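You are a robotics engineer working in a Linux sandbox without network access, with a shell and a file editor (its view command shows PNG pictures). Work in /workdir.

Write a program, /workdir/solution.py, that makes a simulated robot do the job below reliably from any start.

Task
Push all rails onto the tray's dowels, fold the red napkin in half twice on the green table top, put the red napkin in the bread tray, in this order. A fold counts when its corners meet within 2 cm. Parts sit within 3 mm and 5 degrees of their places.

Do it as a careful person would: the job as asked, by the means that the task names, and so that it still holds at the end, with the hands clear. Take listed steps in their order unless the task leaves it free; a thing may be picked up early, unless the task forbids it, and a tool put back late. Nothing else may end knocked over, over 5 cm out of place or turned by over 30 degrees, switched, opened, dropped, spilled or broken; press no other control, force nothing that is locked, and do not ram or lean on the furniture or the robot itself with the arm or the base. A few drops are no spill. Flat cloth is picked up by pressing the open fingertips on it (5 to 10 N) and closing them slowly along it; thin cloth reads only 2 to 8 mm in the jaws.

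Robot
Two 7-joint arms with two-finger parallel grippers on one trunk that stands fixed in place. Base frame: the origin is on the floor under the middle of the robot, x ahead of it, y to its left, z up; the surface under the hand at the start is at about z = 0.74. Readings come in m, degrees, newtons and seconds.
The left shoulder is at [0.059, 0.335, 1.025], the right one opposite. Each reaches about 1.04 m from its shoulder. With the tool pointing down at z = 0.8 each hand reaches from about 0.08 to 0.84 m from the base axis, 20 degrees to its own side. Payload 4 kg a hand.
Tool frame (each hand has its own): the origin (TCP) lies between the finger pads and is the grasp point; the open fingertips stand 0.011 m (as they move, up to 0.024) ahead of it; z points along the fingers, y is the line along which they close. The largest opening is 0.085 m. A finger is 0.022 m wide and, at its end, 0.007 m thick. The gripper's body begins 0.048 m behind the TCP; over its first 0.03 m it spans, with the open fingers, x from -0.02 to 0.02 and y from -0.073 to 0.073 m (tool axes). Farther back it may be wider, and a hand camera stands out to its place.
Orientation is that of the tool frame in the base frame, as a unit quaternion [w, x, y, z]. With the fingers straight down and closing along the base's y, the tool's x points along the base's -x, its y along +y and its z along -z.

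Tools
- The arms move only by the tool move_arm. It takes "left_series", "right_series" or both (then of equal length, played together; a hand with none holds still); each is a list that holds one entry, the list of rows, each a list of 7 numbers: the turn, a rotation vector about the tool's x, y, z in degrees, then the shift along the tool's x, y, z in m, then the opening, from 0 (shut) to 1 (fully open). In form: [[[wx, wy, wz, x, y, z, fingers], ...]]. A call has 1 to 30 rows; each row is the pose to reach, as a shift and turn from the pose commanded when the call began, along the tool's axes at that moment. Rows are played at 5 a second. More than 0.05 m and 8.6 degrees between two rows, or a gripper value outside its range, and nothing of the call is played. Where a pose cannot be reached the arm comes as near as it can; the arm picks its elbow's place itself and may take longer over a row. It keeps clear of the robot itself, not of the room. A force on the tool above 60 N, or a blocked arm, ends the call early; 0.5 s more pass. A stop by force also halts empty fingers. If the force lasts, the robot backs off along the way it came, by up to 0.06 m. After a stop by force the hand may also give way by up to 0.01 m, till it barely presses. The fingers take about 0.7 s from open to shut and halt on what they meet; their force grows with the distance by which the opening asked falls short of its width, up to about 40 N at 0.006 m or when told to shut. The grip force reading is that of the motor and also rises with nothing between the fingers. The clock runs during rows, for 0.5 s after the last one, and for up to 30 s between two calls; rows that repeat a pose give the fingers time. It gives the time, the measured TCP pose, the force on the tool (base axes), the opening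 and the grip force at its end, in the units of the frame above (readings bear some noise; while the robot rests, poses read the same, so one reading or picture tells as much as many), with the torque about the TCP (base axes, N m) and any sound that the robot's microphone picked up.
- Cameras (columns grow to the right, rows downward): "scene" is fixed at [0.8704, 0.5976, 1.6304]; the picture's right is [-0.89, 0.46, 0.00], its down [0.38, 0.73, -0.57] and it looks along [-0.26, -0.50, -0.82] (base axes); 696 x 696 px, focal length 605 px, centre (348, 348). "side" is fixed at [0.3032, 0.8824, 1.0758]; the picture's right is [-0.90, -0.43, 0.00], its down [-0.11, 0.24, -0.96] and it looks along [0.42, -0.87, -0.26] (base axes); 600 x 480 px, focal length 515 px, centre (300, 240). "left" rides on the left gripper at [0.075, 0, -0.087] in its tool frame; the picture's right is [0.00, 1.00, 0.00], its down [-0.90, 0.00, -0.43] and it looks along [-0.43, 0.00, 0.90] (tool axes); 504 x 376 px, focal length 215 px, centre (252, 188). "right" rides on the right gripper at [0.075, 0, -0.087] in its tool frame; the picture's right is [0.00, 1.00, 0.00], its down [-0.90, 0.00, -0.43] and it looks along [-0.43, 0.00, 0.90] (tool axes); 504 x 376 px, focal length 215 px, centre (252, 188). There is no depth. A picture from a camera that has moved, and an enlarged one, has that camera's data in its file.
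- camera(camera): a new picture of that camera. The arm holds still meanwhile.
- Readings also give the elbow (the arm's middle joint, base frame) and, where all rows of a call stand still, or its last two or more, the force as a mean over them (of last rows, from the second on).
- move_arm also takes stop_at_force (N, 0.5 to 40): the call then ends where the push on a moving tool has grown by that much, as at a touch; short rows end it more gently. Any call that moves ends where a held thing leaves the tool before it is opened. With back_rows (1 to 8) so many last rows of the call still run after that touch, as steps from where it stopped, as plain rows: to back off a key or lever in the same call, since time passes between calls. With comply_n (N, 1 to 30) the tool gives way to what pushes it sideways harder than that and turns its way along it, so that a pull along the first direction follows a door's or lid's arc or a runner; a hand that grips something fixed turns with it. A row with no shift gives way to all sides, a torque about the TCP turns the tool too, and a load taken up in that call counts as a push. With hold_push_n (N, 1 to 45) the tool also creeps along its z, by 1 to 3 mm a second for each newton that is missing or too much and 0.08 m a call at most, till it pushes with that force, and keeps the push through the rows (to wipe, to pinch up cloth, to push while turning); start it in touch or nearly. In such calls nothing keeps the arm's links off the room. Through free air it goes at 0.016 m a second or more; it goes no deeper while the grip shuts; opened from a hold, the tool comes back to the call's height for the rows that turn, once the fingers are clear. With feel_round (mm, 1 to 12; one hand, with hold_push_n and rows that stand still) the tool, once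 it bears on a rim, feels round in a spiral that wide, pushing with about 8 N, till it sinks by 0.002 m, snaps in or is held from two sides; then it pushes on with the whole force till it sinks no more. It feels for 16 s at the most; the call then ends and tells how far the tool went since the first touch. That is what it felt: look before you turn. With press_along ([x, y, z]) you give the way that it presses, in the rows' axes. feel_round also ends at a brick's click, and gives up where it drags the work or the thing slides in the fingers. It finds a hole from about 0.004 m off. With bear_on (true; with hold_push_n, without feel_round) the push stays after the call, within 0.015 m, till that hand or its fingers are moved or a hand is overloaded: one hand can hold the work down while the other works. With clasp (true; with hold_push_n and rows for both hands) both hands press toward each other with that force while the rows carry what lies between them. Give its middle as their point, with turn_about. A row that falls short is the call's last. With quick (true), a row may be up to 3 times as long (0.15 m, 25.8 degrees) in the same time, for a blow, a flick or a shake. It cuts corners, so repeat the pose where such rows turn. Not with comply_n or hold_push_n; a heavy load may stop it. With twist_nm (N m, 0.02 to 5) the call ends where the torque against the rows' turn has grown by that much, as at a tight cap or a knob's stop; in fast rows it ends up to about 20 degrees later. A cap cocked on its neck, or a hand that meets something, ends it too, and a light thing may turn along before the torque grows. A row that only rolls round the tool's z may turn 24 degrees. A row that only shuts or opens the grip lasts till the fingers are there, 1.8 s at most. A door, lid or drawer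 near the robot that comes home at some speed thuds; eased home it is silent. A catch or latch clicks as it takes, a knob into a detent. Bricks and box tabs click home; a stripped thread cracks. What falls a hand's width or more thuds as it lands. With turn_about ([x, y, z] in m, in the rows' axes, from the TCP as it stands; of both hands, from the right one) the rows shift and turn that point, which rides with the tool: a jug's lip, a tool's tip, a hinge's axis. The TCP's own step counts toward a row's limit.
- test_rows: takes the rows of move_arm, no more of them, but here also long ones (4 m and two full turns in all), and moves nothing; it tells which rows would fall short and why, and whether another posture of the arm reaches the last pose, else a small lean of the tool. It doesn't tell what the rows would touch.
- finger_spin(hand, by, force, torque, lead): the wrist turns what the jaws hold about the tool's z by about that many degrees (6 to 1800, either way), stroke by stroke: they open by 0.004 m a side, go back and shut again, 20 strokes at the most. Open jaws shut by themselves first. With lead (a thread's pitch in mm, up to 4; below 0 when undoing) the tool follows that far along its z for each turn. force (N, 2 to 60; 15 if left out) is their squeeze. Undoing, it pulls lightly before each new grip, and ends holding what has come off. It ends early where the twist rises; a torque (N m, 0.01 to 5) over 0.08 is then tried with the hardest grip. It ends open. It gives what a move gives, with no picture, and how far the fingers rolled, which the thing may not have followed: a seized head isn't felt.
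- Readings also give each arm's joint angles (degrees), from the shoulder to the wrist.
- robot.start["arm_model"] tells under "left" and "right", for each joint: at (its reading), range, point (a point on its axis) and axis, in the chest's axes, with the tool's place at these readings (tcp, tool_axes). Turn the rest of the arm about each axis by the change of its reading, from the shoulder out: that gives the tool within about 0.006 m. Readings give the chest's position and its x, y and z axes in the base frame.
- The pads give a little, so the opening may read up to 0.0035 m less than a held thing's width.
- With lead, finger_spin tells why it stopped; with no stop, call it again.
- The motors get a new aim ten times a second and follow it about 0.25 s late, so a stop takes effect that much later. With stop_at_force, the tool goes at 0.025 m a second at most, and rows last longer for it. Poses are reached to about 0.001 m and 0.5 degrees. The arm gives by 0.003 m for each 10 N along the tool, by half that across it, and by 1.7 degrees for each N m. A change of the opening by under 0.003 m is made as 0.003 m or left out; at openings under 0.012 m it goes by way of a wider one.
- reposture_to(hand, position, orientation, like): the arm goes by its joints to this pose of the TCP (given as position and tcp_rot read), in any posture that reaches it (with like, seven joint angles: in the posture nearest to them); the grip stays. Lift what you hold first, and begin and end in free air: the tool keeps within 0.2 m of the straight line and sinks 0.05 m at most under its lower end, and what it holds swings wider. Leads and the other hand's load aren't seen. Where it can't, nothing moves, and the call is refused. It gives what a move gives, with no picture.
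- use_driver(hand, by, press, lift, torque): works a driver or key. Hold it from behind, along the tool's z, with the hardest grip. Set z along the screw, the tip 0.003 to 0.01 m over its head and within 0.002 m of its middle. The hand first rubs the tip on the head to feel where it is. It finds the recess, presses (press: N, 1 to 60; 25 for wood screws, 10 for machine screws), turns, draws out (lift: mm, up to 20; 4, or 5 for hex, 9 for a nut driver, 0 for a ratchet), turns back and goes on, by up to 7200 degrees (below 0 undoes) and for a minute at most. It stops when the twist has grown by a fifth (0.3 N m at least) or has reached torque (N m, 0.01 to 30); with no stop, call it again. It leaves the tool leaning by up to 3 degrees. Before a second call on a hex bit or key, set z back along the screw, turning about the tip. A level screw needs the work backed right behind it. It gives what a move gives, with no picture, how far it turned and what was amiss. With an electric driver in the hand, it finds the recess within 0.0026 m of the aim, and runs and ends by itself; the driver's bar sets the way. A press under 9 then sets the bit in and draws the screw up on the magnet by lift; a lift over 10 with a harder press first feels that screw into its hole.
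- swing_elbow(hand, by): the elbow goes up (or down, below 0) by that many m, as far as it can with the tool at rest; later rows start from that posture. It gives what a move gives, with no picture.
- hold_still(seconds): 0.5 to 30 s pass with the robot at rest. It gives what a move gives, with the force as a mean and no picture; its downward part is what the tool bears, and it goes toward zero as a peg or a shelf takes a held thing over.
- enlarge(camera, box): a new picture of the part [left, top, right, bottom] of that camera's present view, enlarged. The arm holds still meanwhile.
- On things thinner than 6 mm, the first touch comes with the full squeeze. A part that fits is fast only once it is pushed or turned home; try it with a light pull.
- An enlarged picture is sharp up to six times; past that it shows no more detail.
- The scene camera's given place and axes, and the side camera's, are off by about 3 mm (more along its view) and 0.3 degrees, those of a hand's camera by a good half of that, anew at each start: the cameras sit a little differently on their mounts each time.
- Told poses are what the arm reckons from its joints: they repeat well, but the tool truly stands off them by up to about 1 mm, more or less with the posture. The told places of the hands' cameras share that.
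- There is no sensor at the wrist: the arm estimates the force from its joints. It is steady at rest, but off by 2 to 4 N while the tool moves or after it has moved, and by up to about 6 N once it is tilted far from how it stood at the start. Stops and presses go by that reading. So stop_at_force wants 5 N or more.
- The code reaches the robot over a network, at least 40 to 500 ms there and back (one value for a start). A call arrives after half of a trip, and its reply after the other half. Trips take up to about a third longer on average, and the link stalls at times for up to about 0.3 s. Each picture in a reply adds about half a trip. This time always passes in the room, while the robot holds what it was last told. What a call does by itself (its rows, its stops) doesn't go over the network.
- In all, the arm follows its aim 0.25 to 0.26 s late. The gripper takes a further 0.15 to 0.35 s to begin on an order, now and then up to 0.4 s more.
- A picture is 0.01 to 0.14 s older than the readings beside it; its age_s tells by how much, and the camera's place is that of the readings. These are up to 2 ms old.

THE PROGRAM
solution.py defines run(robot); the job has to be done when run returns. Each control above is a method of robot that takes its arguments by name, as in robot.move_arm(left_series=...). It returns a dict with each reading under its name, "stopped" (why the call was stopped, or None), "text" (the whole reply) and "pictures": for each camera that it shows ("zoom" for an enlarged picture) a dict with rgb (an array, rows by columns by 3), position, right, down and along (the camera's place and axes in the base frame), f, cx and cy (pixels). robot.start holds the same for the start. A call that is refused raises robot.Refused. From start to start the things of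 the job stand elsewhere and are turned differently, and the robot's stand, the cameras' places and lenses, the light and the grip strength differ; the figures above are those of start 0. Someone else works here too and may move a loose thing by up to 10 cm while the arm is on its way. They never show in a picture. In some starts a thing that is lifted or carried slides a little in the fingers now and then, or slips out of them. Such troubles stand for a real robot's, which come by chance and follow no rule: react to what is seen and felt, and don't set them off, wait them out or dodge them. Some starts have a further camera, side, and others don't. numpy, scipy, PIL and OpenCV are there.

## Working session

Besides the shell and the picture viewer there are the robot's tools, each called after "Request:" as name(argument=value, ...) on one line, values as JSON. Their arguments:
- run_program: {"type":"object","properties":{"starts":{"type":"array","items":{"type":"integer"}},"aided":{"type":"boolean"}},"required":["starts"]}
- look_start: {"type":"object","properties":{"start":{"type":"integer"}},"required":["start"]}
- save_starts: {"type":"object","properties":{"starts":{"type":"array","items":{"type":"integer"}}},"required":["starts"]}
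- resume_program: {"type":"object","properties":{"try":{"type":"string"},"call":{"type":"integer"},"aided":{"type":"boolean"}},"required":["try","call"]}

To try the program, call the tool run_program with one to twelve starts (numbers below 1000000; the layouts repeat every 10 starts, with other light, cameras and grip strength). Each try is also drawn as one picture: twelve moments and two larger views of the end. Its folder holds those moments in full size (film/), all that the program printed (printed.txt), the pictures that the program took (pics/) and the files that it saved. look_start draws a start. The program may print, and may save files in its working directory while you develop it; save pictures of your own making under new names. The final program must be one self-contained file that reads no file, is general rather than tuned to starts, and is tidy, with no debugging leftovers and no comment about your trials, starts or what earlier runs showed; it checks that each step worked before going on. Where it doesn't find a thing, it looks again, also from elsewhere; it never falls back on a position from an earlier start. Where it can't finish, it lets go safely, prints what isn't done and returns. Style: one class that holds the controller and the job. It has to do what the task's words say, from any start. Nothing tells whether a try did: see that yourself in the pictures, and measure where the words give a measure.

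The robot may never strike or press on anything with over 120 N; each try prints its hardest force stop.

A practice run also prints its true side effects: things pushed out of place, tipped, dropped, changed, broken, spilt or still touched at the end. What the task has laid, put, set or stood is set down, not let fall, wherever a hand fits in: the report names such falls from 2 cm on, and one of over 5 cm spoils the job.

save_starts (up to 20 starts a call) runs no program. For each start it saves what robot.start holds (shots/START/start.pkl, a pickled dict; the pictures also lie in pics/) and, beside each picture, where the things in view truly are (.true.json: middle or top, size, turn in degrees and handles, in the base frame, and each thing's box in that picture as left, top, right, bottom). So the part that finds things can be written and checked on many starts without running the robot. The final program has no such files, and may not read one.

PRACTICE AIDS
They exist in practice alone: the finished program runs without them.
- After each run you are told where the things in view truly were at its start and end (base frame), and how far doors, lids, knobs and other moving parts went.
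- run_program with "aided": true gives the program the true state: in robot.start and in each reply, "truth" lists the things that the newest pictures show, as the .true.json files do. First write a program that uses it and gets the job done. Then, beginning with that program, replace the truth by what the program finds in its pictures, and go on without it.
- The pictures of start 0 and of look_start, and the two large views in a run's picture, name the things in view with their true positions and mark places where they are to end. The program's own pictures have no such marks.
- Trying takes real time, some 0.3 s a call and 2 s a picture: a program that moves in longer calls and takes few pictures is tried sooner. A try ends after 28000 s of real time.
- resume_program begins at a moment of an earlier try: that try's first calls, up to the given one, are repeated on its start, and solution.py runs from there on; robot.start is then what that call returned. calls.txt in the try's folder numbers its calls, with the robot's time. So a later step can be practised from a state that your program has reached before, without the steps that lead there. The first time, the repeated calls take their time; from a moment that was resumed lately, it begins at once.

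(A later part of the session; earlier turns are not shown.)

```bash
cd /workdir && cat src/a_head.py src/b_motion.py src/z_run.py
```

```text
"""Build the bread tray, fold the napkin twice and lay it in the tray."""
from collections import namedtuple
from itertools import combinations, permutations

import cv2
import numpy as np
from scipy.ndimage import uniform_filter1d
from scipy.spatial.transform import Rotation

Pose = namedtuple("Pose", "p R")
Way = namedtuple("Way", "p R opening", defaults=(None, None, None))
Rail = namedtuple("Rail", "kind pose standing")
Box = namedtuple("Box", "size inside outside middle", defaults=(np.zeros(3),))
Corner = namedtuple("Corner", "p inward fit pattern", defaults=(0.0, 0.0))

HANDS = ("left", "right")
SIDE = {"left": 1.0, "right": -1.0}
UP = np.array([0.0, 0.0, 1.0])
SLIPPED = "left the tool"

# The robot (m).
SHOULDER = {hand: np.array([0.059, 0.335 * SIDE[hand], 1.025]) for hand in HANDS}
WRIST = 0.31            # from the TCP back to the wrist
REACH = 0.712           # from the shoulder to the wrist, the elbow still bent
JAW = 0.085
TIP = 0.0245            # from the TCP to the shut fingertips

# The parts (m). The tray's x runs along it, toward the end with the divider.
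RAIL_SIZE = {"short": np.array([0.234, 0.016, 0.03]), "long": np.array([0.328, 0.016, 0.03])}
RAIL_HOLE = {"short": 0.085, "long": 0.12}
TRAY_SIZE = np.array([0.33, 0.27, 0.01])
TRAY_TOP = 0.012
DOWEL = 0.024
SLOTS = {
    "far": ("short", 0.156, 0.0),
    "divider": ("short", 0.085, 0.0),
    "near": ("short", -0.156, 0.0),
    "right": ("long", 0.0, -0.126),
    "left": ("long", 0.0, 0.126),
}
TRAY_INSIDE = -0.035    # the middle of the napkin's compartment, along the tray
RAIL_LEAN = 30.0        # degrees; the hand's camera then looks about straight down

# The napkin (m). A hem's frame lies in the middle of an edge, its x pointing into the cloth.
NAPKIN = 0.325
SHAPES = {              # after so many folds: the least and the most along a hem, and across it
    0: ((0.3, 0.35), (0.175, 0.345)),
    1: ((0.14, 0.178), (0.172, 0.345)),
    2: ((0.14, 0.185), (0.135, 0.18)),
}
SHEAR = np.array([-0.002, -0.005, 0.0])     # from the outline of a doubled hem to its corners' middle
STRIPE = 0.013          # from an edge to the first stripe, give or take 0.003
STRIPE_PITCH = 0.0295
OVERHANG = 0.019        # how far a hem stands out over the table's edge to be gripped
EMPTY = 0.0005          # jaws that read less hold no cloth

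# The map of the table: rows along x, columns along y.
MAP_ORIGIN = np.array([0.3, -1.0])
MAP_SHAPE = (440, 1000)
CELL = 0.002


class Setback(Exception):
    """A step did not work; it may be tried again."""


def unit(v):
    return np.asarray(v, float) / max(np.linalg.norm(v), 1e-9)


def wrap(angle, period=360.0):
    return (angle + period / 2) % period - period / 2


def level(heading):
    """The level unit vector with this heading."""
    return np.array([np.cos(np.radians(heading)), np.sin(np.radians(heading)), 0.0])


def heading_of(v):
    return float(np.degrees(np.arctan2(v[1], v[0])))


def turn(axis, degrees):
    return Rotation.from_rotvec(np.asarray(axis, float) * degrees, degrees=True).as_matrix()


def rotvec(R):
    return Rotation.from_matrix(R).as_rotvec(degrees=True)


def tool(heading, lean=0.0, toward=None):
    """A tool that points down, its camera on the side of `heading`, its tip leaning `toward`."""
    toward = heading if toward is None else toward
    return turn(level(toward - 90), lean) @ turn(UP, heading) @ np.diag([1.0, -1.0, -1.0])


def swing_and_heading(R):
    """A tool's orientation as its tilt from straight down (rotation vector) and its heading."""
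    axis = np.cross(-UP, R[:, 2])
    swing = unit(axis) * np.degrees(np.arctan2(np.linalg.norm(axis), -R[2, 2]))
    return swing, heading_of(turn(swing, -1) @ R[:, 0])


def compose(a, b):
    return Pose(a.p + a.R @ b.p, a.R @ b.R)


def inverse(a):
    return Pose(-a.R.T @ a.p, a.R.T)


def hem_between(left, right):
    """The frame of the hem between two corners."""
    return Pose((left + right) / 2, turn(UP, heading_of(left - right) - 90))


def project(view, points):
    """Pixel places (the first pixel's middle is at 0, 0) of points in the base frame."""
    d = np.asarray(points, float) - view["position"]
    depth = np.maximum(d @ view["along"], 1e-3)
    return np.stack([view["cx"] - 0.5 + view["f"] * (d @ view["right"]) / depth,
                     view["cy"] - 0.5 + view["f"] * (d @ view["down"]) / depth], -1)


def sample(image, uv):
    """An image's values at a 2-D array of pixel places; zero outside it."""
    uv = np.clip(uv, -1e4, 1e4).astype(np.float32)
    return cv2.remap(np.asarray(image, np.float32), uv[..., 0], uv[..., 1], cv2.INTER_LINEAR)


def disc(radius):
    return cv2.getStructuringElement(cv2.MORPH_ELLIPSE, (2 * int(radius) + 1,) * 2)


def morph(mask, operation, radius):
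    return cv2.morphologyEx(mask.astype(np.uint8), operation, disc(radius)) > 0


def largest(mask):
    """The largest connected part of a mask."""
    count, labels, stats, _ = cv2.connectedComponentsWithStats(mask.astype(np.uint8))
    return labels == 1 + np.argmax(stats[1:, cv2.CC_STAT_AREA]) if count > 1 else mask > 0


def cells(points):
    """Map places (column, row) of points in the base frame."""
    return ((np.asarray(points)[..., :2] - MAP_ORIGIN) / CELL)[..., ::-1]


def box_points(pose, length, width):
    """The four corners of a level rectangle."""
    signs = np.array([[1, 1, 0], [1, -1, 0], [-1, -1, 0], [-1, 1, 0]])
    return pose.p + (signs * [length / 2, width / 2, 0]) @ pose.R.T


def footprint(pose, length, width):
    mask = np.zeros(MAP_SHAPE, np.uint8)
    cv2.fillConvexPoly(mask, np.round(cells(box_points(pose, length, width))).astype(np.int32), 1)
    return mask > 0


def silhouette(view, pose, size):
    """The pixels that a box covers."""
    corners = np.vstack([box_points(pose, *size[:2]) + side * size[2] / 2 * pose.R[:, 2]
                         for side in (-1, 1)])
    hull = cv2.convexHull(np.round(np.clip(project(view, corners), -1e4, 1e4)).astype(np.int32))
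    return cv2.fillConvexPoly(np.zeros(view["rgb"].shape[:2], np.uint8), hull, 1) > 0


class Job:
    """The controller and the job."""

    def __init__(self, robot):
        self.robot = robot
        self.now = robot.start
        self.aim = {hand: self.pose(hand) for hand in HANDS}
        self.opening = {hand: min(1.0, self.gap(hand) / JAW) for hand in HANDS}
        self.table_z = 0.74
        self.table = np.zeros(MAP_SHAPE, bool)
        self.table_colour = {}
        self.mount = {}
        self.calibrated = set()
        self.tray = None
        self.tray_home = None
        self.seated = []
        self.carried = None
        self.bench = None
        self.napkin = None
        self.cover = None
        self.folds = None
        self.hold = {}
        rows, columns = np.indices(MAP_SHAPE)
        self.grid = np.stack([MAP_ORIGIN[0] + rows * CELL, MAP_ORIGIN[1] + columns * CELL,
                              np.zeros(MAP_SHAPE)], -1)

    # ------------------------------------------------------------------ motion

    def pose(self, hand):
        w, x, y, z = self.now[hand + "_tcp_rot"]
        return Pose(np.array(self.now[hand + "_position"], float),
                    Rotation.from_quat([x, y, z, w]).as_matrix())

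    def gap(self, hand):
        return self.now[hand + "_finger_gap"]

    @staticmethod
    def spare_reach(hand, p, R):
        """How much farther from the shoulder the wrist could be at this pose."""
        return REACH - np.linalg.norm(p - WRIST * R[:, 2] - SHOULDER[hand], axis=-1)

    def plan(self, paths, step, rows):
        """Poses and openings, row by row, along each hand's ways. The wrist never winds up."""
        state, plans = {}, {hand: [] for hand in paths}
        for hand in paths:
            swing, heading = swing_and_heading(self.aim[hand].R)
            wrist = -SIDE[hand] * self.now[hand + "_joint angles"][6]
            state[hand] = np.r_[self.aim[hand].p, swing, wrist + wrap(heading - wrist),
                                self.opening[hand]]
        for leg in range(max(len(ways) for ways in paths.values())):
            goals, count = {}, rows
            for hand, ways in paths.items():
                way = ways[leg] if leg < len(ways) else Way()
                goal = goals[hand] = state[hand].copy()
                if way.p is not None:
                    goal[:3] = way.p
                if way.R is not None:
                    goal[3:6], goal[6] = swing_and_heading(way.R)
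                if way.opening is not None:
                    goal[7] = way.opening
                change = goal - state[hand]
                angle = np.linalg.norm(change[3:6]) + abs(change[6])
                count = max(count, int(np.ceil(np.linalg.norm(change[:3]) / step - 1e-6)),
                            int(np.ceil(angle / 8.4 - 1e-6)))
            for hand in paths:
                for s in np.linspace(state[hand], goals[hand], count + 1)[1:]:
                    plans[hand].append((Pose(s[:3], turn(s[3:6], 1) @ tool(s[6])), s[7]))
            state = goals
        return plans

    def play(self, paths, step=0.045, rows=1, settle=0, **options):
        """Move hands through their ways together. True if `stop_at_force` met something."""
        plans = {hand: plan + plan[-1:] * settle
                 for hand, plan in self.plan(paths, step, rows).items()}
        while any(plans.values()):
            series = {hand: [[*map(float, rotvec(self.aim[hand].R.T @ pose.R)),
                              *map(float, self.aim[hand].R.T @ (pose.p - self.aim[hand].p)),
                              float(np.clip(opening, 0, 1))] for pose, opening in plan[:30]]
                      for hand, plan in plans.items()}
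            count = min(next((i for i, row in enumerate(part) if np.linalg.norm(row[:3]) > 170),
                             len(part)) for part in series.values())
            try:
                self.now = self.robot.move_arm(
                    **{hand + "_series": [part[:count]] for hand, part in series.items()}, **options)
            except self.robot.Refused as refusal:
                raise Setback(str(refusal)) from None
            stopped, short = self.now["stopped"], "out of reach" in self.now["text"]
            for hand, plan in plans.items():
                self.aim[hand], self.opening[hand] = plan[count - 1]
                if stopped or short or "hold_push_n" in options:
                    self.aim[hand] = self.pose(hand)
                del plan[:count]
            if stopped and "stop_at_force" in options and "as much as was asked" in stopped:
                return True
            if stopped and ("feel_round" not in options or SLIPPED in stopped):
                raise Setback(stopped)
            if short:
                break
        return False

    def move(self, hand, p=None, R=None, opening=None, **options):
        return self.play({hand: [Way(p, R, opening)]}, **options)

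    def shift(self, hand, by, **options):
        return self.move(hand, self.aim[hand].p + by, **options)

    def travel(self, paths, **options):
        """Move through free air and make sure that the hands arrive."""
        for _ in range(3):
            self.play(paths, **options)
            short = {}
            for hand, ways in paths.items():
                goal = Pose(*(next((way[i] for way in ways[::-1] if way[i] is not None),
                                   self.aim[hand][i]) for i in (0, 1)))
                there = self.pose(hand)
                if (np.linalg.norm(there.p - goal.p) > 0.004
                        or np.linalg.norm(rotvec(there.R.T @ goal.R)) > 1.5):
                    self.aim[hand] = there
                    short[hand] = [Way(*goal)]
            if not short:
                return
            paths = short
        raise Setback("the %s hand does not get to its place" % " and ".join(paths))

    def trim(self, hand, goal, tolerance=0.0004):
        """Bring the measured pose onto the goal, in free air."""
        for _ in range(3):
            there, aim = self.pose(hand), self.aim[hand]
            if (np.linalg.norm((goal.p - there.p) * [1, 1, 0.4]) < tolerance
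                    and np.linalg.norm(rotvec(there.R.T @ goal.R)) < 0.25):
                return
            self.move(hand, aim.p + goal.p - there.p, goal.R @ there.R.T @ aim.R,
                      step=0.02, settle=1)

    def rise(self, hand, height):
        """The way straight up to a height above the table, if the hand is lower."""
        p = self.aim[hand].p
        return Way(np.r_[p[:2], max(p[2], self.table_z + height)])

    # ------------------------------------------------------------------ the job

    def confirm_rails(self):
        self.check_slots(self.view_tray())
        if len(self.seated) < len(SLOTS):
            raise Setback("a rail is no longer seen on its dowels")

    def clear_hands(self):
        """Set down what is held, and raise the open hands."""
        for step in (self.let_go if self.bench is None else self.let_go_of_napkin,
                     lambda: self.play({hand: [self.rise(hand, 0.2), Way(opening=1.0)] for hand in HANDS})):
            try:
                step()
            except Setback as setback:
                print("While letting go:", setback)

    def run(self):
        steps = [("pushing the rails onto the dowels", self.build_tray),
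                 ("folding the napkin and putting it in the tray", self.fold_and_place_napkin),
                 ("the last check of the rails", self.confirm_rails)]
        try:
            while steps:
                steps[0][1]()
                del steps[0]
            print("The rails are on their dowels, and the folded napkin lies in the tray.")
        except Setback as setback:
            print("Stopped, since %s. Not done: %s." % (setback, "; ".join(name for name, _ in steps)))
        finally:
            self.clear_hands()


def run(robot):
    Job(robot).run()
```

```bash
cd /workdir && cat src/c_vision.py; cat dev/trace.py dev/full.py dev/cloth.py; cat tools/dev.sh tools/build.sh tools/log.sh tools/show.py tools/plans.py tools/naps.py tools/last.py
```

```text
    # ------------------------------------------------------------------ vision

    def look(self, camera, box=None):
        """A new picture, or an enlarged part of one, with its materials told apart."""
        if box is None:
            picture = self.robot.camera(camera=camera)["pictures"][camera]
        else:
            picture = self.robot.enlarge(camera=camera, box=box)["pictures"]["zoom"]
        view = self.classify(camera, picture)
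        view["gripper"] = np.zeros(view["light"].shape, bool)
        if camera in HANDS:
            axes = ("right", "down", "along")
            told = Pose(view["position"], np.stack([view[axis] for axis in axes], 1))
            there = self.pose(camera)
            eye = compose(there, self.mount.setdefault(camera, compose(inverse(there), told)))
            view.update(zip(axes, eye.R.T), position=eye.p)
            finger = self.gap(camera) / 2 + 0.009
            for middle, size in (((0, finger, -0.02), (0.026, 0.022, 0.065)),
                                 ((0, finger + 0.025, -0.053), (0.04, 0.065, 0.045)),
                                 ((0, 0.0, -0.067), (0.044, 0.08, 0.04))):
                for mirror in ([1, 1, 1], [1, -1, 1]):
                    part = compose(there, Pose(np.multiply(middle, mirror), np.eye(3)))
                    view["gripper"] |= silhouette(view, part, size)
        return view

    def calibrate(self, hand):
        """Correct the place of a hand's camera by where it sees the wide open fingers' pads.

        Their dark inner faces are set off by a light strip along the camera's side.
        """
        view, there = self.look(hand, [118, 150, 386, 350]), self.pose(hand)
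        (x, y, z), spread = np.eye(3) * 0.001, np.linspace(-1, 1, 8)[:, None]
        face, side = 43 * y, (14 * spread - 9.5) * z
        edges = [(face + 11.5 * x + side, 0.5 * y, -0.5 * x), (face - 11.5 * x + side, -x, x),
                 (face + 11.5 * x + (3 + 2 * spread) * y - 27 * z, 0.5 * z, -0.5 * z),
                 (face + 11.5 * z + 6 * spread * x, z, -z)]
        pairs = [np.vstack([(edge[0] + edge[i]) * [1, mirror, 1] for edge in edges for mirror in (1, -1)])
                 for i in (1, 2)]
        shift = np.zeros(3)
        for step in (0.001, 0.0002):
            shifts = shift + step * (np.indices((17, 17, 17)).reshape(3, -1).T - 8)
            light, dark = (sample(view["light"], project(view, there.p + (points + shifts[:, None])
                                                         @ there.R.T)) for points in pairs)
            scores = np.tanh((light - dark) / 0.4).mean(1)
            shift = shifts[np.argmax(scores)]
        if scores.max() > 0.5:
            self.mount[hand].p[:] -= shift
            self.calibrated.add(hand)

    def classify(self, camera, picture):
        """Masks of table, rails, tray and napkin, by their colours relative to the table's."""
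        view = dict(picture, camera=camera, rgb=np.asarray(picture["rgb"], np.float32))
        for key in ("position", "right", "down", "along"):
            view[key] = np.asarray(picture[key], float)
        logs = np.log(cv2.GaussianBlur(view["rgb"], (0, 0), 1.0) + 4)
        colour = np.dstack([logs[..., 0] - logs[..., 1], logs[..., 1] - logs[..., 2], logs.mean(2)])
        greenish = (colour[..., 0] < -0.02) & (colour[..., 1] - colour[..., 0] > 0.22)
        greenish = morph(greenish & (colour[..., 2] > np.log(25)), cv2.MORPH_OPEN, 3)
        if greenish.mean() > 0.04:
            self.table_colour[camera] = np.median(colour[greenish], axis=0)
        red, yellow, light = np.moveaxis(
            colour - self.table_colour.get(camera, np.array([-0.17, 0.19, 4.3])), 2, 0)
        view["light"] = light
        view["green"] = (red < 0.12) & (yellow - red > -0.17) & (light > -1.3)
        view["redness"] = red - 1.2 * yellow
        scale = view["f"] / max(view["position"][2] - self.table_z, 0.1)
        view["napkin"] = morph(morph(view["redness"] > 0.78, cv2.MORPH_OPEN, 1),
                               cv2.MORPH_CLOSE, np.clip(0.005 * scale, 2, 14))
        wood = (red > 0.25) & ~view["napkin"]
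        view["tray"] = wood & (yellow - 0.9 * red + 0.1 * light > -0.25) & (yellow > 0.05)
        view["rail"] = wood & ~view["tray"] & (yellow > -0.2) & (red - 0.5 * light > 0.42)
        view["backdrop"] = view["green"] | view["tray"]
        view["coloured"] = view["backdrop"] | view["napkin"]
        return view

    def mapped(self, views, name, height):
        """For each cell of the map, how many views show that material at that height."""
        points = self.grid + (self.table_z + height) * UP
        return sum((sample(view[name], project(view, points)) > 0.5).astype(np.int32)
                   for view in views)

    def map_table(self, views):
        """Widen the known table top by what these views show of it."""
        green = morph(self.mapped(views, "green", 0.0) > 0, cv2.MORPH_OPEN, 8)
        known = largest(morph(green | self.table, cv2.MORPH_CLOSE, 15)) & (green | self.table)
        if known.any():
            hull = cv2.convexHull(cv2.findNonZero(known.astype(np.uint8)))
            self.table = cv2.fillConvexPoly(np.zeros(MAP_SHAPE, np.uint8), hull, 1) > 0

    def inside_table(self, points):
        """How far points lie inside the table's edge."""
        depth = cv2.distanceTransform(self.table.astype(np.uint8), cv2.DIST_L2, 5) * CELL
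        return sample(depth, cells(points).reshape(1, -1, 2)).reshape(np.shape(points)[:-1])

    def find_rectangles(self, evidence, sizes, least, limit):
        """Rectangles (name, pose) that cover the positive cells of a map and end where they do."""
        found = []
        rows, columns = np.nonzero(evidence > 0)
        if len(rows) < 50:
            return found
        centre = np.array([columns.max() + columns.min(), rows.max() + rows.min()]) / 2
        half = int(np.hypot(np.ptp(rows), np.ptp(columns)) / 2) + 20
        offsets = np.arange(-half, half + 1)
        candidates = []
        for heading in np.arange(-90.0, 90.0, 2.0):
            along, across = level(heading)[1::-1], level(heading + 90)[1::-1]
            matrix = np.c_[along, across, centre - half * (along + across)]
            turned = cv2.warpAffine(evidence.astype(np.float32), matrix, (len(offsets),) * 2,
                                    flags=cv2.INTER_LINEAR | cv2.WARP_INVERSE_MAP)
            for name, (length, width) in sizes.items():
                n, m = int(length / CELL) // 2, max(int(width / CELL) // 2 - 1, 1)
                ends, sides = cv2.blur(turned, (9, 2 * m + 1)), cv2.blur(turned, (2 * n - 1, 3))
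                score = (cv2.blur(turned, (2 * n - 1, 2 * m + 1))
                         - 0.25 * np.maximum(np.roll(ends, n + 6, 1), np.roll(ends, -n - 6, 1))
                         - 0.05 * (np.roll(sides, m + 4, 0) + np.roll(sides, -m - 4, 0)))
                peaks = (score > least) & (score >= cv2.dilate(score, np.ones((9, 31))))
                for row, column in zip(*np.nonzero(peaks)):
                    place = MAP_ORIGIN + CELL * (matrix @ [column, row, 1])[::-1]
                    candidates.append((score[row, column], name,
                                       Pose(np.r_[place, self.table_z], turn(UP, heading))))
        taken = np.zeros(MAP_SHAPE, bool)
        for _, name, pose in sorted(candidates, key=lambda c: -c[0])[:400]:
            area = footprint(pose, *sizes[name])
            if len(found) < limit and taken[area].mean() < 0.25:
                found.append((name, pose))
                taken |= footprint(pose, sizes[name][0], sizes[name][1] + 0.008)
        return found

    @staticmethod
    def outline(view, pose, box):
        """Points (body frame) on a box's outline in a view, their edges' directions and sides."""
        eye, half = pose.R.T @ (view["position"] - pose.p) - box.middle, box.size / 2
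        points, directions, sides = [], [], []
        for axis, a, b in ((0, 1, 2), (1, 0, 2), (2, 0, 1)):
            places = np.linspace(-1, 1, max(int(box.size[axis] / 0.004), 7))
            for i, j in ((-1, -1), (-1, 1), (1, -1), (1, 1)):
                if (i * eye[a] > half[a]) != (j * eye[b] > half[b]):
                    edge = np.zeros((len(places), 3))
                    edge[:, axis] = places * max(half[axis] - 0.003, half[axis] / 2)
                    edge[:, a], edge[:, b] = i * half[a], j * half[b]
                    points.append(edge + box.middle)
                    directions.append(np.tile(np.eye(3)[axis], (len(places), 1)))
                    sides.append(np.full(len(places), min(2 * axis + (i > 0), 4)))
        return np.vstack(points), np.vstack(directions), np.concatenate(sides)

    def edge_offsets(self, view, pose, box, radius):
        """Where a view shows a box's outline: points, pixel normals, offsets, edge numbers."""
        points, directions, numbers = self.outline(view, pose, box)
        world = pose.p + points @ pose.R.T
        uv = project(view, world)
        tangent = project(view, world + 0.001 * directions @ pose.R.T) - uv
        tangent /= np.maximum(np.linalg.norm(tangent, axis=1, keepdims=True), 1e-9)
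        normal = tangent[:, ::-1] * [1, -1]
        middle = project(view, pose.p + pose.R @ box.middle)
        normal *= np.sign(np.sum(normal * (uv - middle), 1, keepdims=True))
        scale = view["f"] / max(np.median((world - view["position"]) @ view["along"]), 0.05)
        reach = int(max(radius * scale, 2) * 2) + 9
        steps = np.arange(-reach, reach + 1) / 2
        lines = uv[:, None] + normal[:, None] * steps[:, None]

        def profile(image):
            return sum(sample(image, lines + tangent[:, None] * k) for k in (-1, 0, 1)) / 3

        index = np.arange(9, len(steps) - 9)
        inner, outer = (cv2.blur(profile(view[name]), (5, 1)) for name in (box.inside, box.outside))
        score = inner[:, index - 5] + outer[:, index + 5]
        score += 0.2 * (inner[:, index - 2] + outer[:, index + 2])
        best = np.argmax(score - 0.1 * np.abs(steps[index]) / steps[-1], axis=1)
        each = np.arange(len(uv))
        rgb = profile(view["rgb"])[each[:, None], index[best][:, None] + np.arange(-8, 9)]
        first, last = rgb[:, 1:4].mean(1), rgb[:, -4:-1].mean(1)
        contrast = np.maximum(np.sum((first - last) ** 2, 1), 1.0)
        share = np.einsum("nkc,nc->nk", rgb[:, 3:-3] - last[:, None], first - last)
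        share = np.clip(share / contrast[:, None], 0, 1)
        offsets = steps[index[best]] - 2.75 + 0.5 * share.sum(1)
        good = score[each, best] > 1.75
        return points[good], normal[good], offsets[good], numbers[good]

    def fit_body(self, views, pose, boxes, freedom, radius, marks=()):
        """Fit a body of boxes to its outline. `freedom`: how far it may shift (m) and turn (degrees).

        `marks` are (view, point in the body's frame, pixel place). Gives the pose and, for the
        sides -y, +y, -x and +x, how much edge the best view confirms, in the first box's edges.
        """
        freedom = np.asarray(freedom, float) + 1e-7
        moved, support = np.zeros(6), np.zeros(4)
        nudges = np.eye(6) * np.r_[[1e-4] * 3, [1e-2] * 3]

        def stepped(change):
            return compose(pose, Pose(change[:3], turn(change[3:], 1)))

        for search in (radius, radius / 2, min(radius / 3, 0.003), 0.0015):
            parts = [(view, *map(np.concatenate, zip(*(self.edge_offsets(view, pose, box, search)
                                                       for box in boxes)))) for view in views]
            for view, point, uv in marks:
                miss = uv - project(view, pose.p + pose.R @ point)
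                parts.append((view, np.tile(point, (16, 1)), np.tile(np.eye(2), (8, 1)),
                              np.tile(miss, 8), np.full(16, 4)))
            slopes, offsets = [], np.concatenate([part[3] for part in parts])
            if len(offsets) < 8:
                return pose, np.zeros(4)
            for view, points, normals, _, _ in parts:
                before = project(view, pose.p + points @ pose.R.T)
                slopes.append(np.stack([
                    np.sum((project(view, q.p + points @ q.R.T) - before) * normals, 1)
                    for q in map(stepped, nudges)], 1) / nudges.sum(0))
            slopes, change = np.vstack(slopes), np.zeros(6)
            for spread in (20.0, 5.0, 2.0, 1.0, 0.6, 0.6):
                weights = 1 / (1 + ((offsets - slopes @ change) / spread) ** 2) ** 2
                weighted = slopes.T * weights
                change = np.linalg.solve(weighted @ slopes + np.diag(freedom ** -2),
                                         weighted @ offsets - moved / freedom ** 2)
            fits = np.abs(offsets - slopes @ change) < 1.2
            pose, moved, support = stepped(change), moved + change, np.zeros(4)
            totals = np.maximum(boxes[0].size[[0, 0, 1, 1]] // 0.004, 7)
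            for part, kept in zip(parts, np.split(fits, np.cumsum([len(p[3]) for p in parts]))):
                support = np.maximum(support, np.bincount(part[4][kept], minlength=5)[:4] / totals)
        return pose, support

    def find_hole(self, view, pose, place, search):
        """The pixel place of a rail's hole near `place` along its top, or None."""
        pitch = 0.00025
        along, across = np.meshgrid(place + np.arange(-search - 0.008, search + 0.008, pitch),
                                    np.arange(-0.0065, 0.0066, pitch), indexing="ij")
        points = pose.p + np.stack([along, across, np.full_like(along, 0.015)], -1) @ pose.R.T
        uv = project(view, points)
        seen = sample(np.ones(view["light"].shape), uv) > 0.99
        if seen.mean() < 0.3:
            return None
        grey = sample(view["rgb"][..., 0], uv)
        usual = np.percentile(grey[seen], 60)
        dark = np.clip((0.85 - grey / usual) / 0.3, 0, 1) * seen
        score = (cv2.filter2D(dark, -1, disc(15) / disc(15).sum())
                 - cv2.blur(dark, (41, 81)))[:, dark.shape[1] // 2]
        score[:28] = score[-28:] = 0
        row = int(np.argmax(score))
        weights = dark * (np.hypot(along - along[row, 0], across) < 0.0062)
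        if score[row] < 0.35 or not seen[row - 22:row + 23].all():
            return None
        return project(view, np.tensordot(weights, points, 2) / weights.sum())


# ======================= development tracing (not part of the final file)
import time as _time, functools as _ft, traceback as _tb
np.set_printoptions(precision=4, suppress=True, linewidth=220)
import sys as _sys, builtins as _bi
_log = open("log.txt", "w")
_count = [0, 14]
def print(*a, **k):
    _bi.print(*a, file=_log, flush=True)
    if a and isinstance(a[0], str) and a[0][:1].isupper():
        _count[0] += a[0].startswith("Once more")
        if _count[0] <= 5 or not a[0].startswith("Once more"): _bi.print(str(" ".join(map(str, a))).replace("; the commanded pose is now the measured one", "")[:130])
        if _count[0] > _count[1] and a[0].startswith("Once more"): raise RuntimeError("too many setbacks")
class _Spy:
    def __init__(s, r):
        s.job = None; s._r = r; s.start = r.start; s.Refused = r.Refused; s.n = 0; s.t = r.start.get("time", 0); s.truth = r.start.get("truth"); s.last = r.start
    def __getattr__(s, name):
        f = getattr(s._r, name)
        def g(**k):
            if s.job is not None: _states[s.n] = _snap(s.job)
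            s.n += 1
            out = f(**k)
            s.t = out.get("time", s.t)
            if out.get("truth") is not None: s.truth = out["truth"]
            if name == "move_arm":
                s.last = out
                extra = [l for l in out["text"].split("\n") if l and not l.startswith(("stop", "time", "left_", "right_", "chest", "left joints", "right joints"))]
                if out["stopped"] or extra: print("      [%d] %s %s" % (s.n, (out["stopped"] or "").split("; the commanded")[0].replace("stopped in ", "").replace("the force on the tool changed by as much as was asked", "touch")[:110], str(extra)[:260] if extra else ""))
            return out
        return g
def _fmt(x):
    if isinstance(x, Pose):
        e = Rotation.from_matrix(x.R).as_euler("ZYX", degrees=True)
        return "P(%s|%s)" % (np.round(x.p, 4), np.round(e, 1))
    if isinstance(x, dict): return "view" if "rgb" in x else "{%s}" % ", ".join("%s: %s" % (k, _fmt(v)) for k, v in x.items())
    if isinstance(x, (list, tuple)): return "(" + ", ".join(_fmt(i) for i in x[:8]) + ")"
    if isinstance(x, np.ndarray): return str(np.round(x, 4)) if x.size < 13 else "arr%s" % (x.shape,)
    if isinstance(x, float): return "%.4f" % x
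    return str(x)
_depth = [0]
_left = dict(spread=4, drag=12, fold=5, put_in_tray=3)
def _wrap(name):
    f = getattr(Job, name)
    @_ft.wraps(f)
    def g(self, *a, **k):
        pad = "  " * _depth[0]
        _left[name] = _left.get(name, 999) - 1
        if _left[name] < 0: raise RuntimeError("dev limit on " + name)
        if name in _ENTER: print("%s> %s %s  [call %d t=%.0f]" % (pad, name, _fmt(a)[:200], self.robot.n, self.robot.t))
        _depth[0] += 1; t0 = _time.process_time()
        try:
            r = f(self, *a, **k)
        except Setback as e:
            print("%s! %s: %s [call %d]" % (pad, name, e, self.robot.n)); raise
        finally:
            _depth[0] -= 1
        if r is not None or name not in _ENTER: print("%s< %s = %s [call %d cpu %.1f]" % (pad, name, _fmt(r)[:600], self.robot.n, _time.process_time() - t0))
        if name in _AFTER: _AFTER[name](self, pad, r, *a)
        return r
    setattr(Job, name, g)
def _true(self, name):
    return [t for t in (self.robot.truth or []) if name in t["name"] and "centre" in t]
def _tray(self, pad, r, *a):
    t = _true(self, "bread tray")
    if t and self.tray is not None: print(pad, "  tray", _fmt(self.tray), "err mm", np.round((self.tray.p - t[0]["centre"])[:2] * 1000, 1), "true yaw", t[0]["yaw"], "tilt", t[0]["tilt"], "table_z %.4f" % self.table_z)
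def _rails(self, pad, r, *a):
    print(pad, "  true:", [(t["name"][0], t["centre"], t["yaw"], t["tilt"]) for t in _true(self, "rail")])
def _push(self, pad, r, goal):
    print(pad, '  off goal mm', np.round((self.pose('right').p - goal.p) * 1000, 1), self.now['right_ft_force'])
_ENTER = set("measure_tray slide_tray draw_tray_near put_tray_back pick_rail lay_rail fetch_rail seat_rail rescue_rail hand_over push_rail draw_off_dowel".split())
_AFTER = dict(find_tray=_tray, track_tray=_tray, measure_tray=_tray, find_rails=_rails, check_slots=lambda self, pad, r, *a: (print(pad, '  seated', self.seated), _rails(self, pad, r)), push_rail=_push, rescue_rail=_rails)
def _napkin(self, pad, r=None, *a):
    if self.robot.truth is None: return
    t = [t for t in self.robot.truth if "own_corners" in t]
    if t:
        c = np.array(t[0]["own_corners"]); d = np.linalg.norm(c[:, None] - c, axis=-1) * 1000
        print(pad, "  napkin", str(np.round(c * 1000).astype(int).tolist()).replace(" ", ""), "open", t[0]["lies_open"], "pairs", np.sort(d[np.triu_indices(4, 1)]).astype(int))
def _viewed(self, pad, r, *a):
    sides = np.sort(cv2.minAreaRect(np.float32(self.grid[self.cover][:, :2]))[1])
    print(pad, "  sides", sides, "fill %.2f" % (self.cover.sum() * CELL ** 2 / sides.prod()), "folds", self.folds); _napkin(self, pad)
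def _gaps(self, pad, r, *a): print(pad, "  gaps", [self.gap(h) for h in HANDS], _fmt(self.hold))
_ENTER |= set("spread pinch lay_out drag scoop fold put_in_tray lay_packet".split())
_AFTER.update(view_napkin=_viewed, scoop=_gaps, pinch=_gaps, lay_out=lambda self, pad, r: None, measure_bench=lambda self, pad, r: print(pad, "  bench", _fmt(self.bench)),
              lies_open=lambda *a: None, own_corners=lambda *a: None, lies_in_tray=lambda *a: None)
_fit = Job.fit_corner
def _fit_corner(self, view, point, inward, search):
    r = _fit(self, view, point, inward, search)
    if search > 0.02: print("      lower corner", _fmt(r)); _napkin(self, "    ")
    return r
Job.fit_corner = _fit_corner
for _n in sorted(_ENTER | set(_AFTER) | set("calibrate fit_body find_hole rail_in_hand free_place".split())):
    if hasattr(Job, _n): _wrap(_n)
import pickle as _pk, zlib as _zl, base64 as _b64
_states = {}
def _snap(job):
    return _zl.compress(_pk.dumps({k: _plain(v) for k, v in vars(job).items() if k not in ("robot", "now", "grid")}), 1)
def _plain(v):
    if isinstance(v, tuple): return ("#", type(v).__name__, [_plain(i) for i in v])
    if isinstance(v, list): return [_plain(i) for i in v]
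    if isinstance(v, dict): return {k: _plain(i) for k, i in v.items()}
    return v
def _rich(v):
    if isinstance(v, tuple): return tuple(map(_rich, v[2])) if v[1] == "tuple" else globals()[v[1]](*map(_rich, v[2]))
    if isinstance(v, list): return [_rich(i) for i in v]
    if isinstance(v, dict): return {k: _rich(i) for k, i in v.items()}
    return v
_RESUME = None
def _P(p, e): return Pose(np.array(p, float), Rotation.from_euler("ZYX", e, degrees=True).as_matrix())
def run(robot):
    job = Job(_Spy(robot)); job.robot.job = job
    if _RESUME:
        job.robot.n = _RESUME[0]
        vars(job).update(_rich(_pk.loads(_zl.decompress(_b64.b64decode(_RESUME[1])))))
    try:
        _main(job)
    except Exception:
        print("Crash", _tb.format_exc()[-140:]); _tb.print_exc(file=_log)
    _pk.dump(_states, open("state.pkl", "wb"))
    print("END call", job.robot.n, "t", job.robot.t)
def _main(job):
    job.run()
_AFTER["calibrate"] = lambda self, pad, r, hand: print(pad, "mount", hand, self.mount[hand].p * 1000, self.calibrated)
_carry = Job.carry
def _carry2(self, frame, places, **k):
    _carry(self, frame, places, **k)
    if self.folds is not None and places[-1][1] < 0.05: print("      carried", places[-1], "gaps", [self.gap(h) for h in HANDS])
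Job.carry = _carry2
_left.update(spread=4, drag=10, fold=4, put_in_tray=3)
def _pic(job):
    if "side" in job.robot.start["pictures"] or _SIDE:
        try:
            c = job.robot._side = getattr(job.robot, "_side_view", None) or job.robot.camera(camera="side")["pictures"]["side"]
            job.robot._side_view = c
            u = project({k: np.asarray(v) if k != "rgb" else v for k, v in c.items()}, np.array([0.58, 0.0, 0.8]))
            h = c["f"] * 0.22 / np.linalg.norm(np.array(c["position"]) - [0.58, 0, 0.8])
            job.robot.enlarge(camera="side", box=[int(max(0, u[0] - h)), int(max(0, u[1] - 0.75 * h)), int(min(599, u[0] + h)), int(min(479, u[1] + 0.75 * h))])
        except job.robot.Refused as e: print("no side", e)
_SIDE = True
_Spy._side_view = None
_carry = Job.carry
def _carry2(self, frame, places, **k):
    _carry(self, frame, places, **k); print("      carried", places[-1], "gaps", [self.gap(h) for h in HANDS], [self.now[h + "_ft_force"] for h in HANDS])
    if self.folds is not None and places[-1][1] < 0.05: _pic(self); _napkin(self, "    ")
Job.carry = _carry2
def _main(job):
    _count[1] = 4
    job.folds = _FOLDS if "_FOLDS" in globals() else job.folds
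    job.fold_and_place_napkin()
#!/bin/bash
# tools/dev.sh devfile [RUN CALL]: dev build, optionally with the Job's state at that call of that run
cd /workdir; cat dev/trace.py $1 > /tmp/d.py
if [ -n "$2" ]; then python3 -c "
import pickle,base64
s=pickle.load(open('runs/$2/state.pkl','rb'))
print('_RESUME = (%d, %r)' % ($3, base64.b64encode(s[$3])))" >> /tmp/d.py; fi
tools/build.sh /tmp/d.py
#!/bin/bash
cd /workdir; cat src/[a-z]_*.py $1 > ${2:-solution.py}; python3 -m py_compile ${2:-solution.py}
#!/bin/bash
# tools/log.sh RUN [N]: the cloth part of a log
grep -v "fit_body\|find_hole\|track_tray\|  tray P\|touch $" /workdir/runs/$1*/log.txt | tail -${2:-70} | cut -c1-${3:-210}
import sys; sys.path[:0]=['/workdir/tools','/tmp']
import viz, pickle, numpy as np, glob, os
from sol import *
class _R: pass
def job(start=0):
    r=_R(); r.start=pickle.load(open(f'/workdir/shots/{start}/start.pkl','rb')); return Job(r)
def masks(v):
    return np.dstack([v['napkin']*255+v['rail']*110+v['tray']*230,v['green']*140+v['tray']*200,v['rail']*255]).astype(np.uint8)
def views(j,run,names):
    d=glob.glob(f'/workdir/runs/{run}*')[0]+'/pics/'
    out=[]
    for n in names:
        f=glob.glob(d+n+'*.png')[0]; cam=os.path.basename(f)[4:-4]
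        out.append(j.classify('right' if cam=='zoom' else cam,viz.load(f)))
    return out
import sol, zlib, re
_src=open('/workdir/dev/trace.py').read(); exec(_src[_src.index('def _rich'):_src.index('_RESUME = None')], vars(sol))
def at(run,call):
    """Job with the state after `call` calls of a run (offline)."""
    j=job(0); vars(j).update(sol._rich(pickle.loads(zlib.decompress(pickle.load(open(f'/workdir/runs/{run}/state.pkl','rb'))[call])))); return j
_M=np.array([[0,1,0],[-.9023,0,-.431],[-.431,0,.9023]]).T
def pic(run,call):
    """file of the picture taken by call number `call` (1-based as in log.txt)"""
    d=f'/workdir/runs/{run}'; L=[l.split() for l in open(d+'/calls.txt') if l[0].isdigit()]
    fs=[f for f in sorted(glob.glob(d+'/pics/*.png')) if not os.path.basename(f).startswith('000')]
    k=[int(l[0]) for l in L if l[-1] in ('camera','enlarge')]
    return fs[k.index(call)-len(k)]
def see(run,call,cam=None):
    """(job, view) for the picture of that call, with the calibrated camera place"""
    j=at(run,call-1); f=pic(run,call); c=viz.load(f); cam=cam or os.path.basename(f)[4:-4].replace('zoom','right')
    class R:
        def camera(s,camera): return {"pictures":{camera:c}}
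    j.robot=R()
    if cam in HANDS:
        Rt=np.stack([c['right'],c['down'],c['along']],1)@_M.T; q=Rotation.from_matrix(Rt).as_quat()
        j.now=dict(j.now); j.now.update({cam+'_position':c['position']-Rt@[.075,0,-.087],cam+'_tcp_rot':[q[3],*q[:3]],cam+'_finger_gap':j.opening[cam]*JAW})
    return j,j.look(cam)
def draw(j,v,pose,boxes,z=2):
    im=cv2.resize(viz.gain(v['rgb']),None,fx=z,fy=z); P=lambda u: tuple(np.round(u*z+(z-1)/2).astype(int).tolist())
    for b in boxes:
        pts,nrm,off,_=j.edge_offsets(v,pose,b,0.003)
        for u in project(v,pose.p+j.outline(v,pose,b)[0]@pose.R.T): cv2.circle(im,P(u),1,(255,255,0),-1)
        for u in project(v,pose.p+pts@pose.R.T)+nrm*off[:,None]: cv2.circle(im,P(u),1,(255,0,255),-1)
    return im
"""first pinch plan on the survey picture of each layout"""
import sys; sys.path.insert(0,'/workdir/tools')
from show import *
import crum
def cover(j,v):
    j.cover=largest(morph(j.mapped([v], "napkin", 0.003) > 0, cv2.MORPH_OPEN, 2))
def paint(j,v,plans,t=()):
    m=j.grid[j.cover].mean(0); x0,y0=m[0]-0.19,m[1]-0.19
    im=np.ascontiguousarray(viz.gain(viz.top(v,0.742,x0,x0+0.38,y0,y0+0.38,0.001))); P=lambda p:(int((p[1]-y0)*1000),int((p[0]-x0)*1000))
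    pts,share,inw=j.trace_outline(); lk=j.hem_likeness(v,pts,inw)
    for q,a,l in zip(pts,inw,lk): cv2.circle(im,P(q-0.006*level(a)),1,(int(255*l),int(255*l),0),-1)
    for p in t: cv2.circle(im,P(p),5,(255,255,0),1)
    for k,pl in list(enumerate(plans[:3]))[::-1]:
        c=list(pl.values()); cv2.line(im,P(c[0].p),P(c[-1].p),[(0,255,255),(0,0,255),(255,255,255)][k],2 if k==0 else 1)
    return im[::-1,::-1]
if __name__=='__main__':
    S=crum.surveys(); ims=[]
    S[4]=sys.argv[1]
    for s in range(10):
        j=job(s); v=j.classify('right',viz.load(S.get(s) or S.get(s+10))); v['gripper']=np.zeros(v['light'].shape,bool)
        j.bench=Pose(np.array([.5,0,.74]),np.eye(3)); cover(j,v); t=crum.truth(s); pl=j.pinch_plans(v)
        pts,share,_=j.trace_outline(); a,b=(np.argmin(np.linalg.norm(pts-q,axis=1)) for q in t[[3,2]]); n=len(pts)
        w=min([(a+sg*np.arange((sg*(b-a))%n))%n for sg in (1,-1)],key=lambda w:pts[w,0].mean())
        print(s,'max share on edge %.2f'%share[w].max(),'len %.3f'%np.linalg.norm(np.diff(pts[w[::3]],axis=0),axis=1).sum(),[(round(float(c.fit),2),round(float(c.pattern),2)) for c in j.own_corners(v)])
        pl=[{0:a,1:b} for m,a,b in sorted((h for c in j.own_corners(v) for h in j.hem_ends(v,c)),key=lambda h:-h[0])]
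        ims.append(paint(j,v,pl,t))
    viz.sheet(ims,'/tmp/m.png',5,None,list(range(10)))
"""tools/naps.py RUN [first] [count]: top views at each view_napkin, with the true corners"""
import sys,re,ast; sys.path.insert(0,'/workdir/tools')
from show import *
run=os.path.basename(glob.glob(f'/workdir/runs/{sys.argv[1]}*')[0]); a=int(sys.argv[2]) if len(sys.argv)>2 else 0; n=int(sys.argv[3]) if len(sys.argv)>3 else 12
L=open(f'/workdir/runs/{run}/log.txt').read().split('\n'); ims=[];lab=[]
for i,l in enumerate(L):
    m=re.match(r' *< view_napkin.*call (\d+)',l)
    if m: 
        t=re.search(r'napkin (\[\[.*\]\])',L[i+2]); ims.append((int(m[1]),np.array(ast.literal_eval(t[1]))/1000 if t else []))
out=[]
for call,t in ims[a:a+n]:
    v=viz.load(pic(run,call)); x0,y0=0.46,v['position'][1]-0.22
    im=np.ascontiguousarray(viz.gain(viz.top(v,0.742,x0,x0+0.46,y0,y0+0.44,0.00125)))
    for p in t: cv2.circle(im,(int((p[1]-y0)*800),int((p[0]-x0)*800)),4,(255,255,0),1)
    out.append(im[::-1,::-1]); lab.append(call)
viz.sheet(out,'/tmp/m.png',min(len(out),5),None,lab)
import sys,re; sys.path.insert(0,'/workdir/tools')
from viz import *
d=glob.glob(f'/workdir/runs/{sys.argv[1]}*')[0]; pat=sys.argv[2]; n=int(sys.argv[3]); cols=int(sys.argv[4]); w=int(sys.argv[5])
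fs=[f for f in sorted(glob.glob(d+'/pics/*.png')) if re.search(pat,f.split('/')[-1])][-n:]
def fit(im):
    h=int(im.shape[1]*0.75); a=max(0,(im.shape[0]-h)//2+(40 if im.shape[0]==im.shape[1] else 0)); return im[a:a+h]
sheet([gain(fit(load(f)['rgb'])) for f in fs],'/tmp/m.png',cols,w,[f.split('/')[-1][:-4] for f in fs])
```

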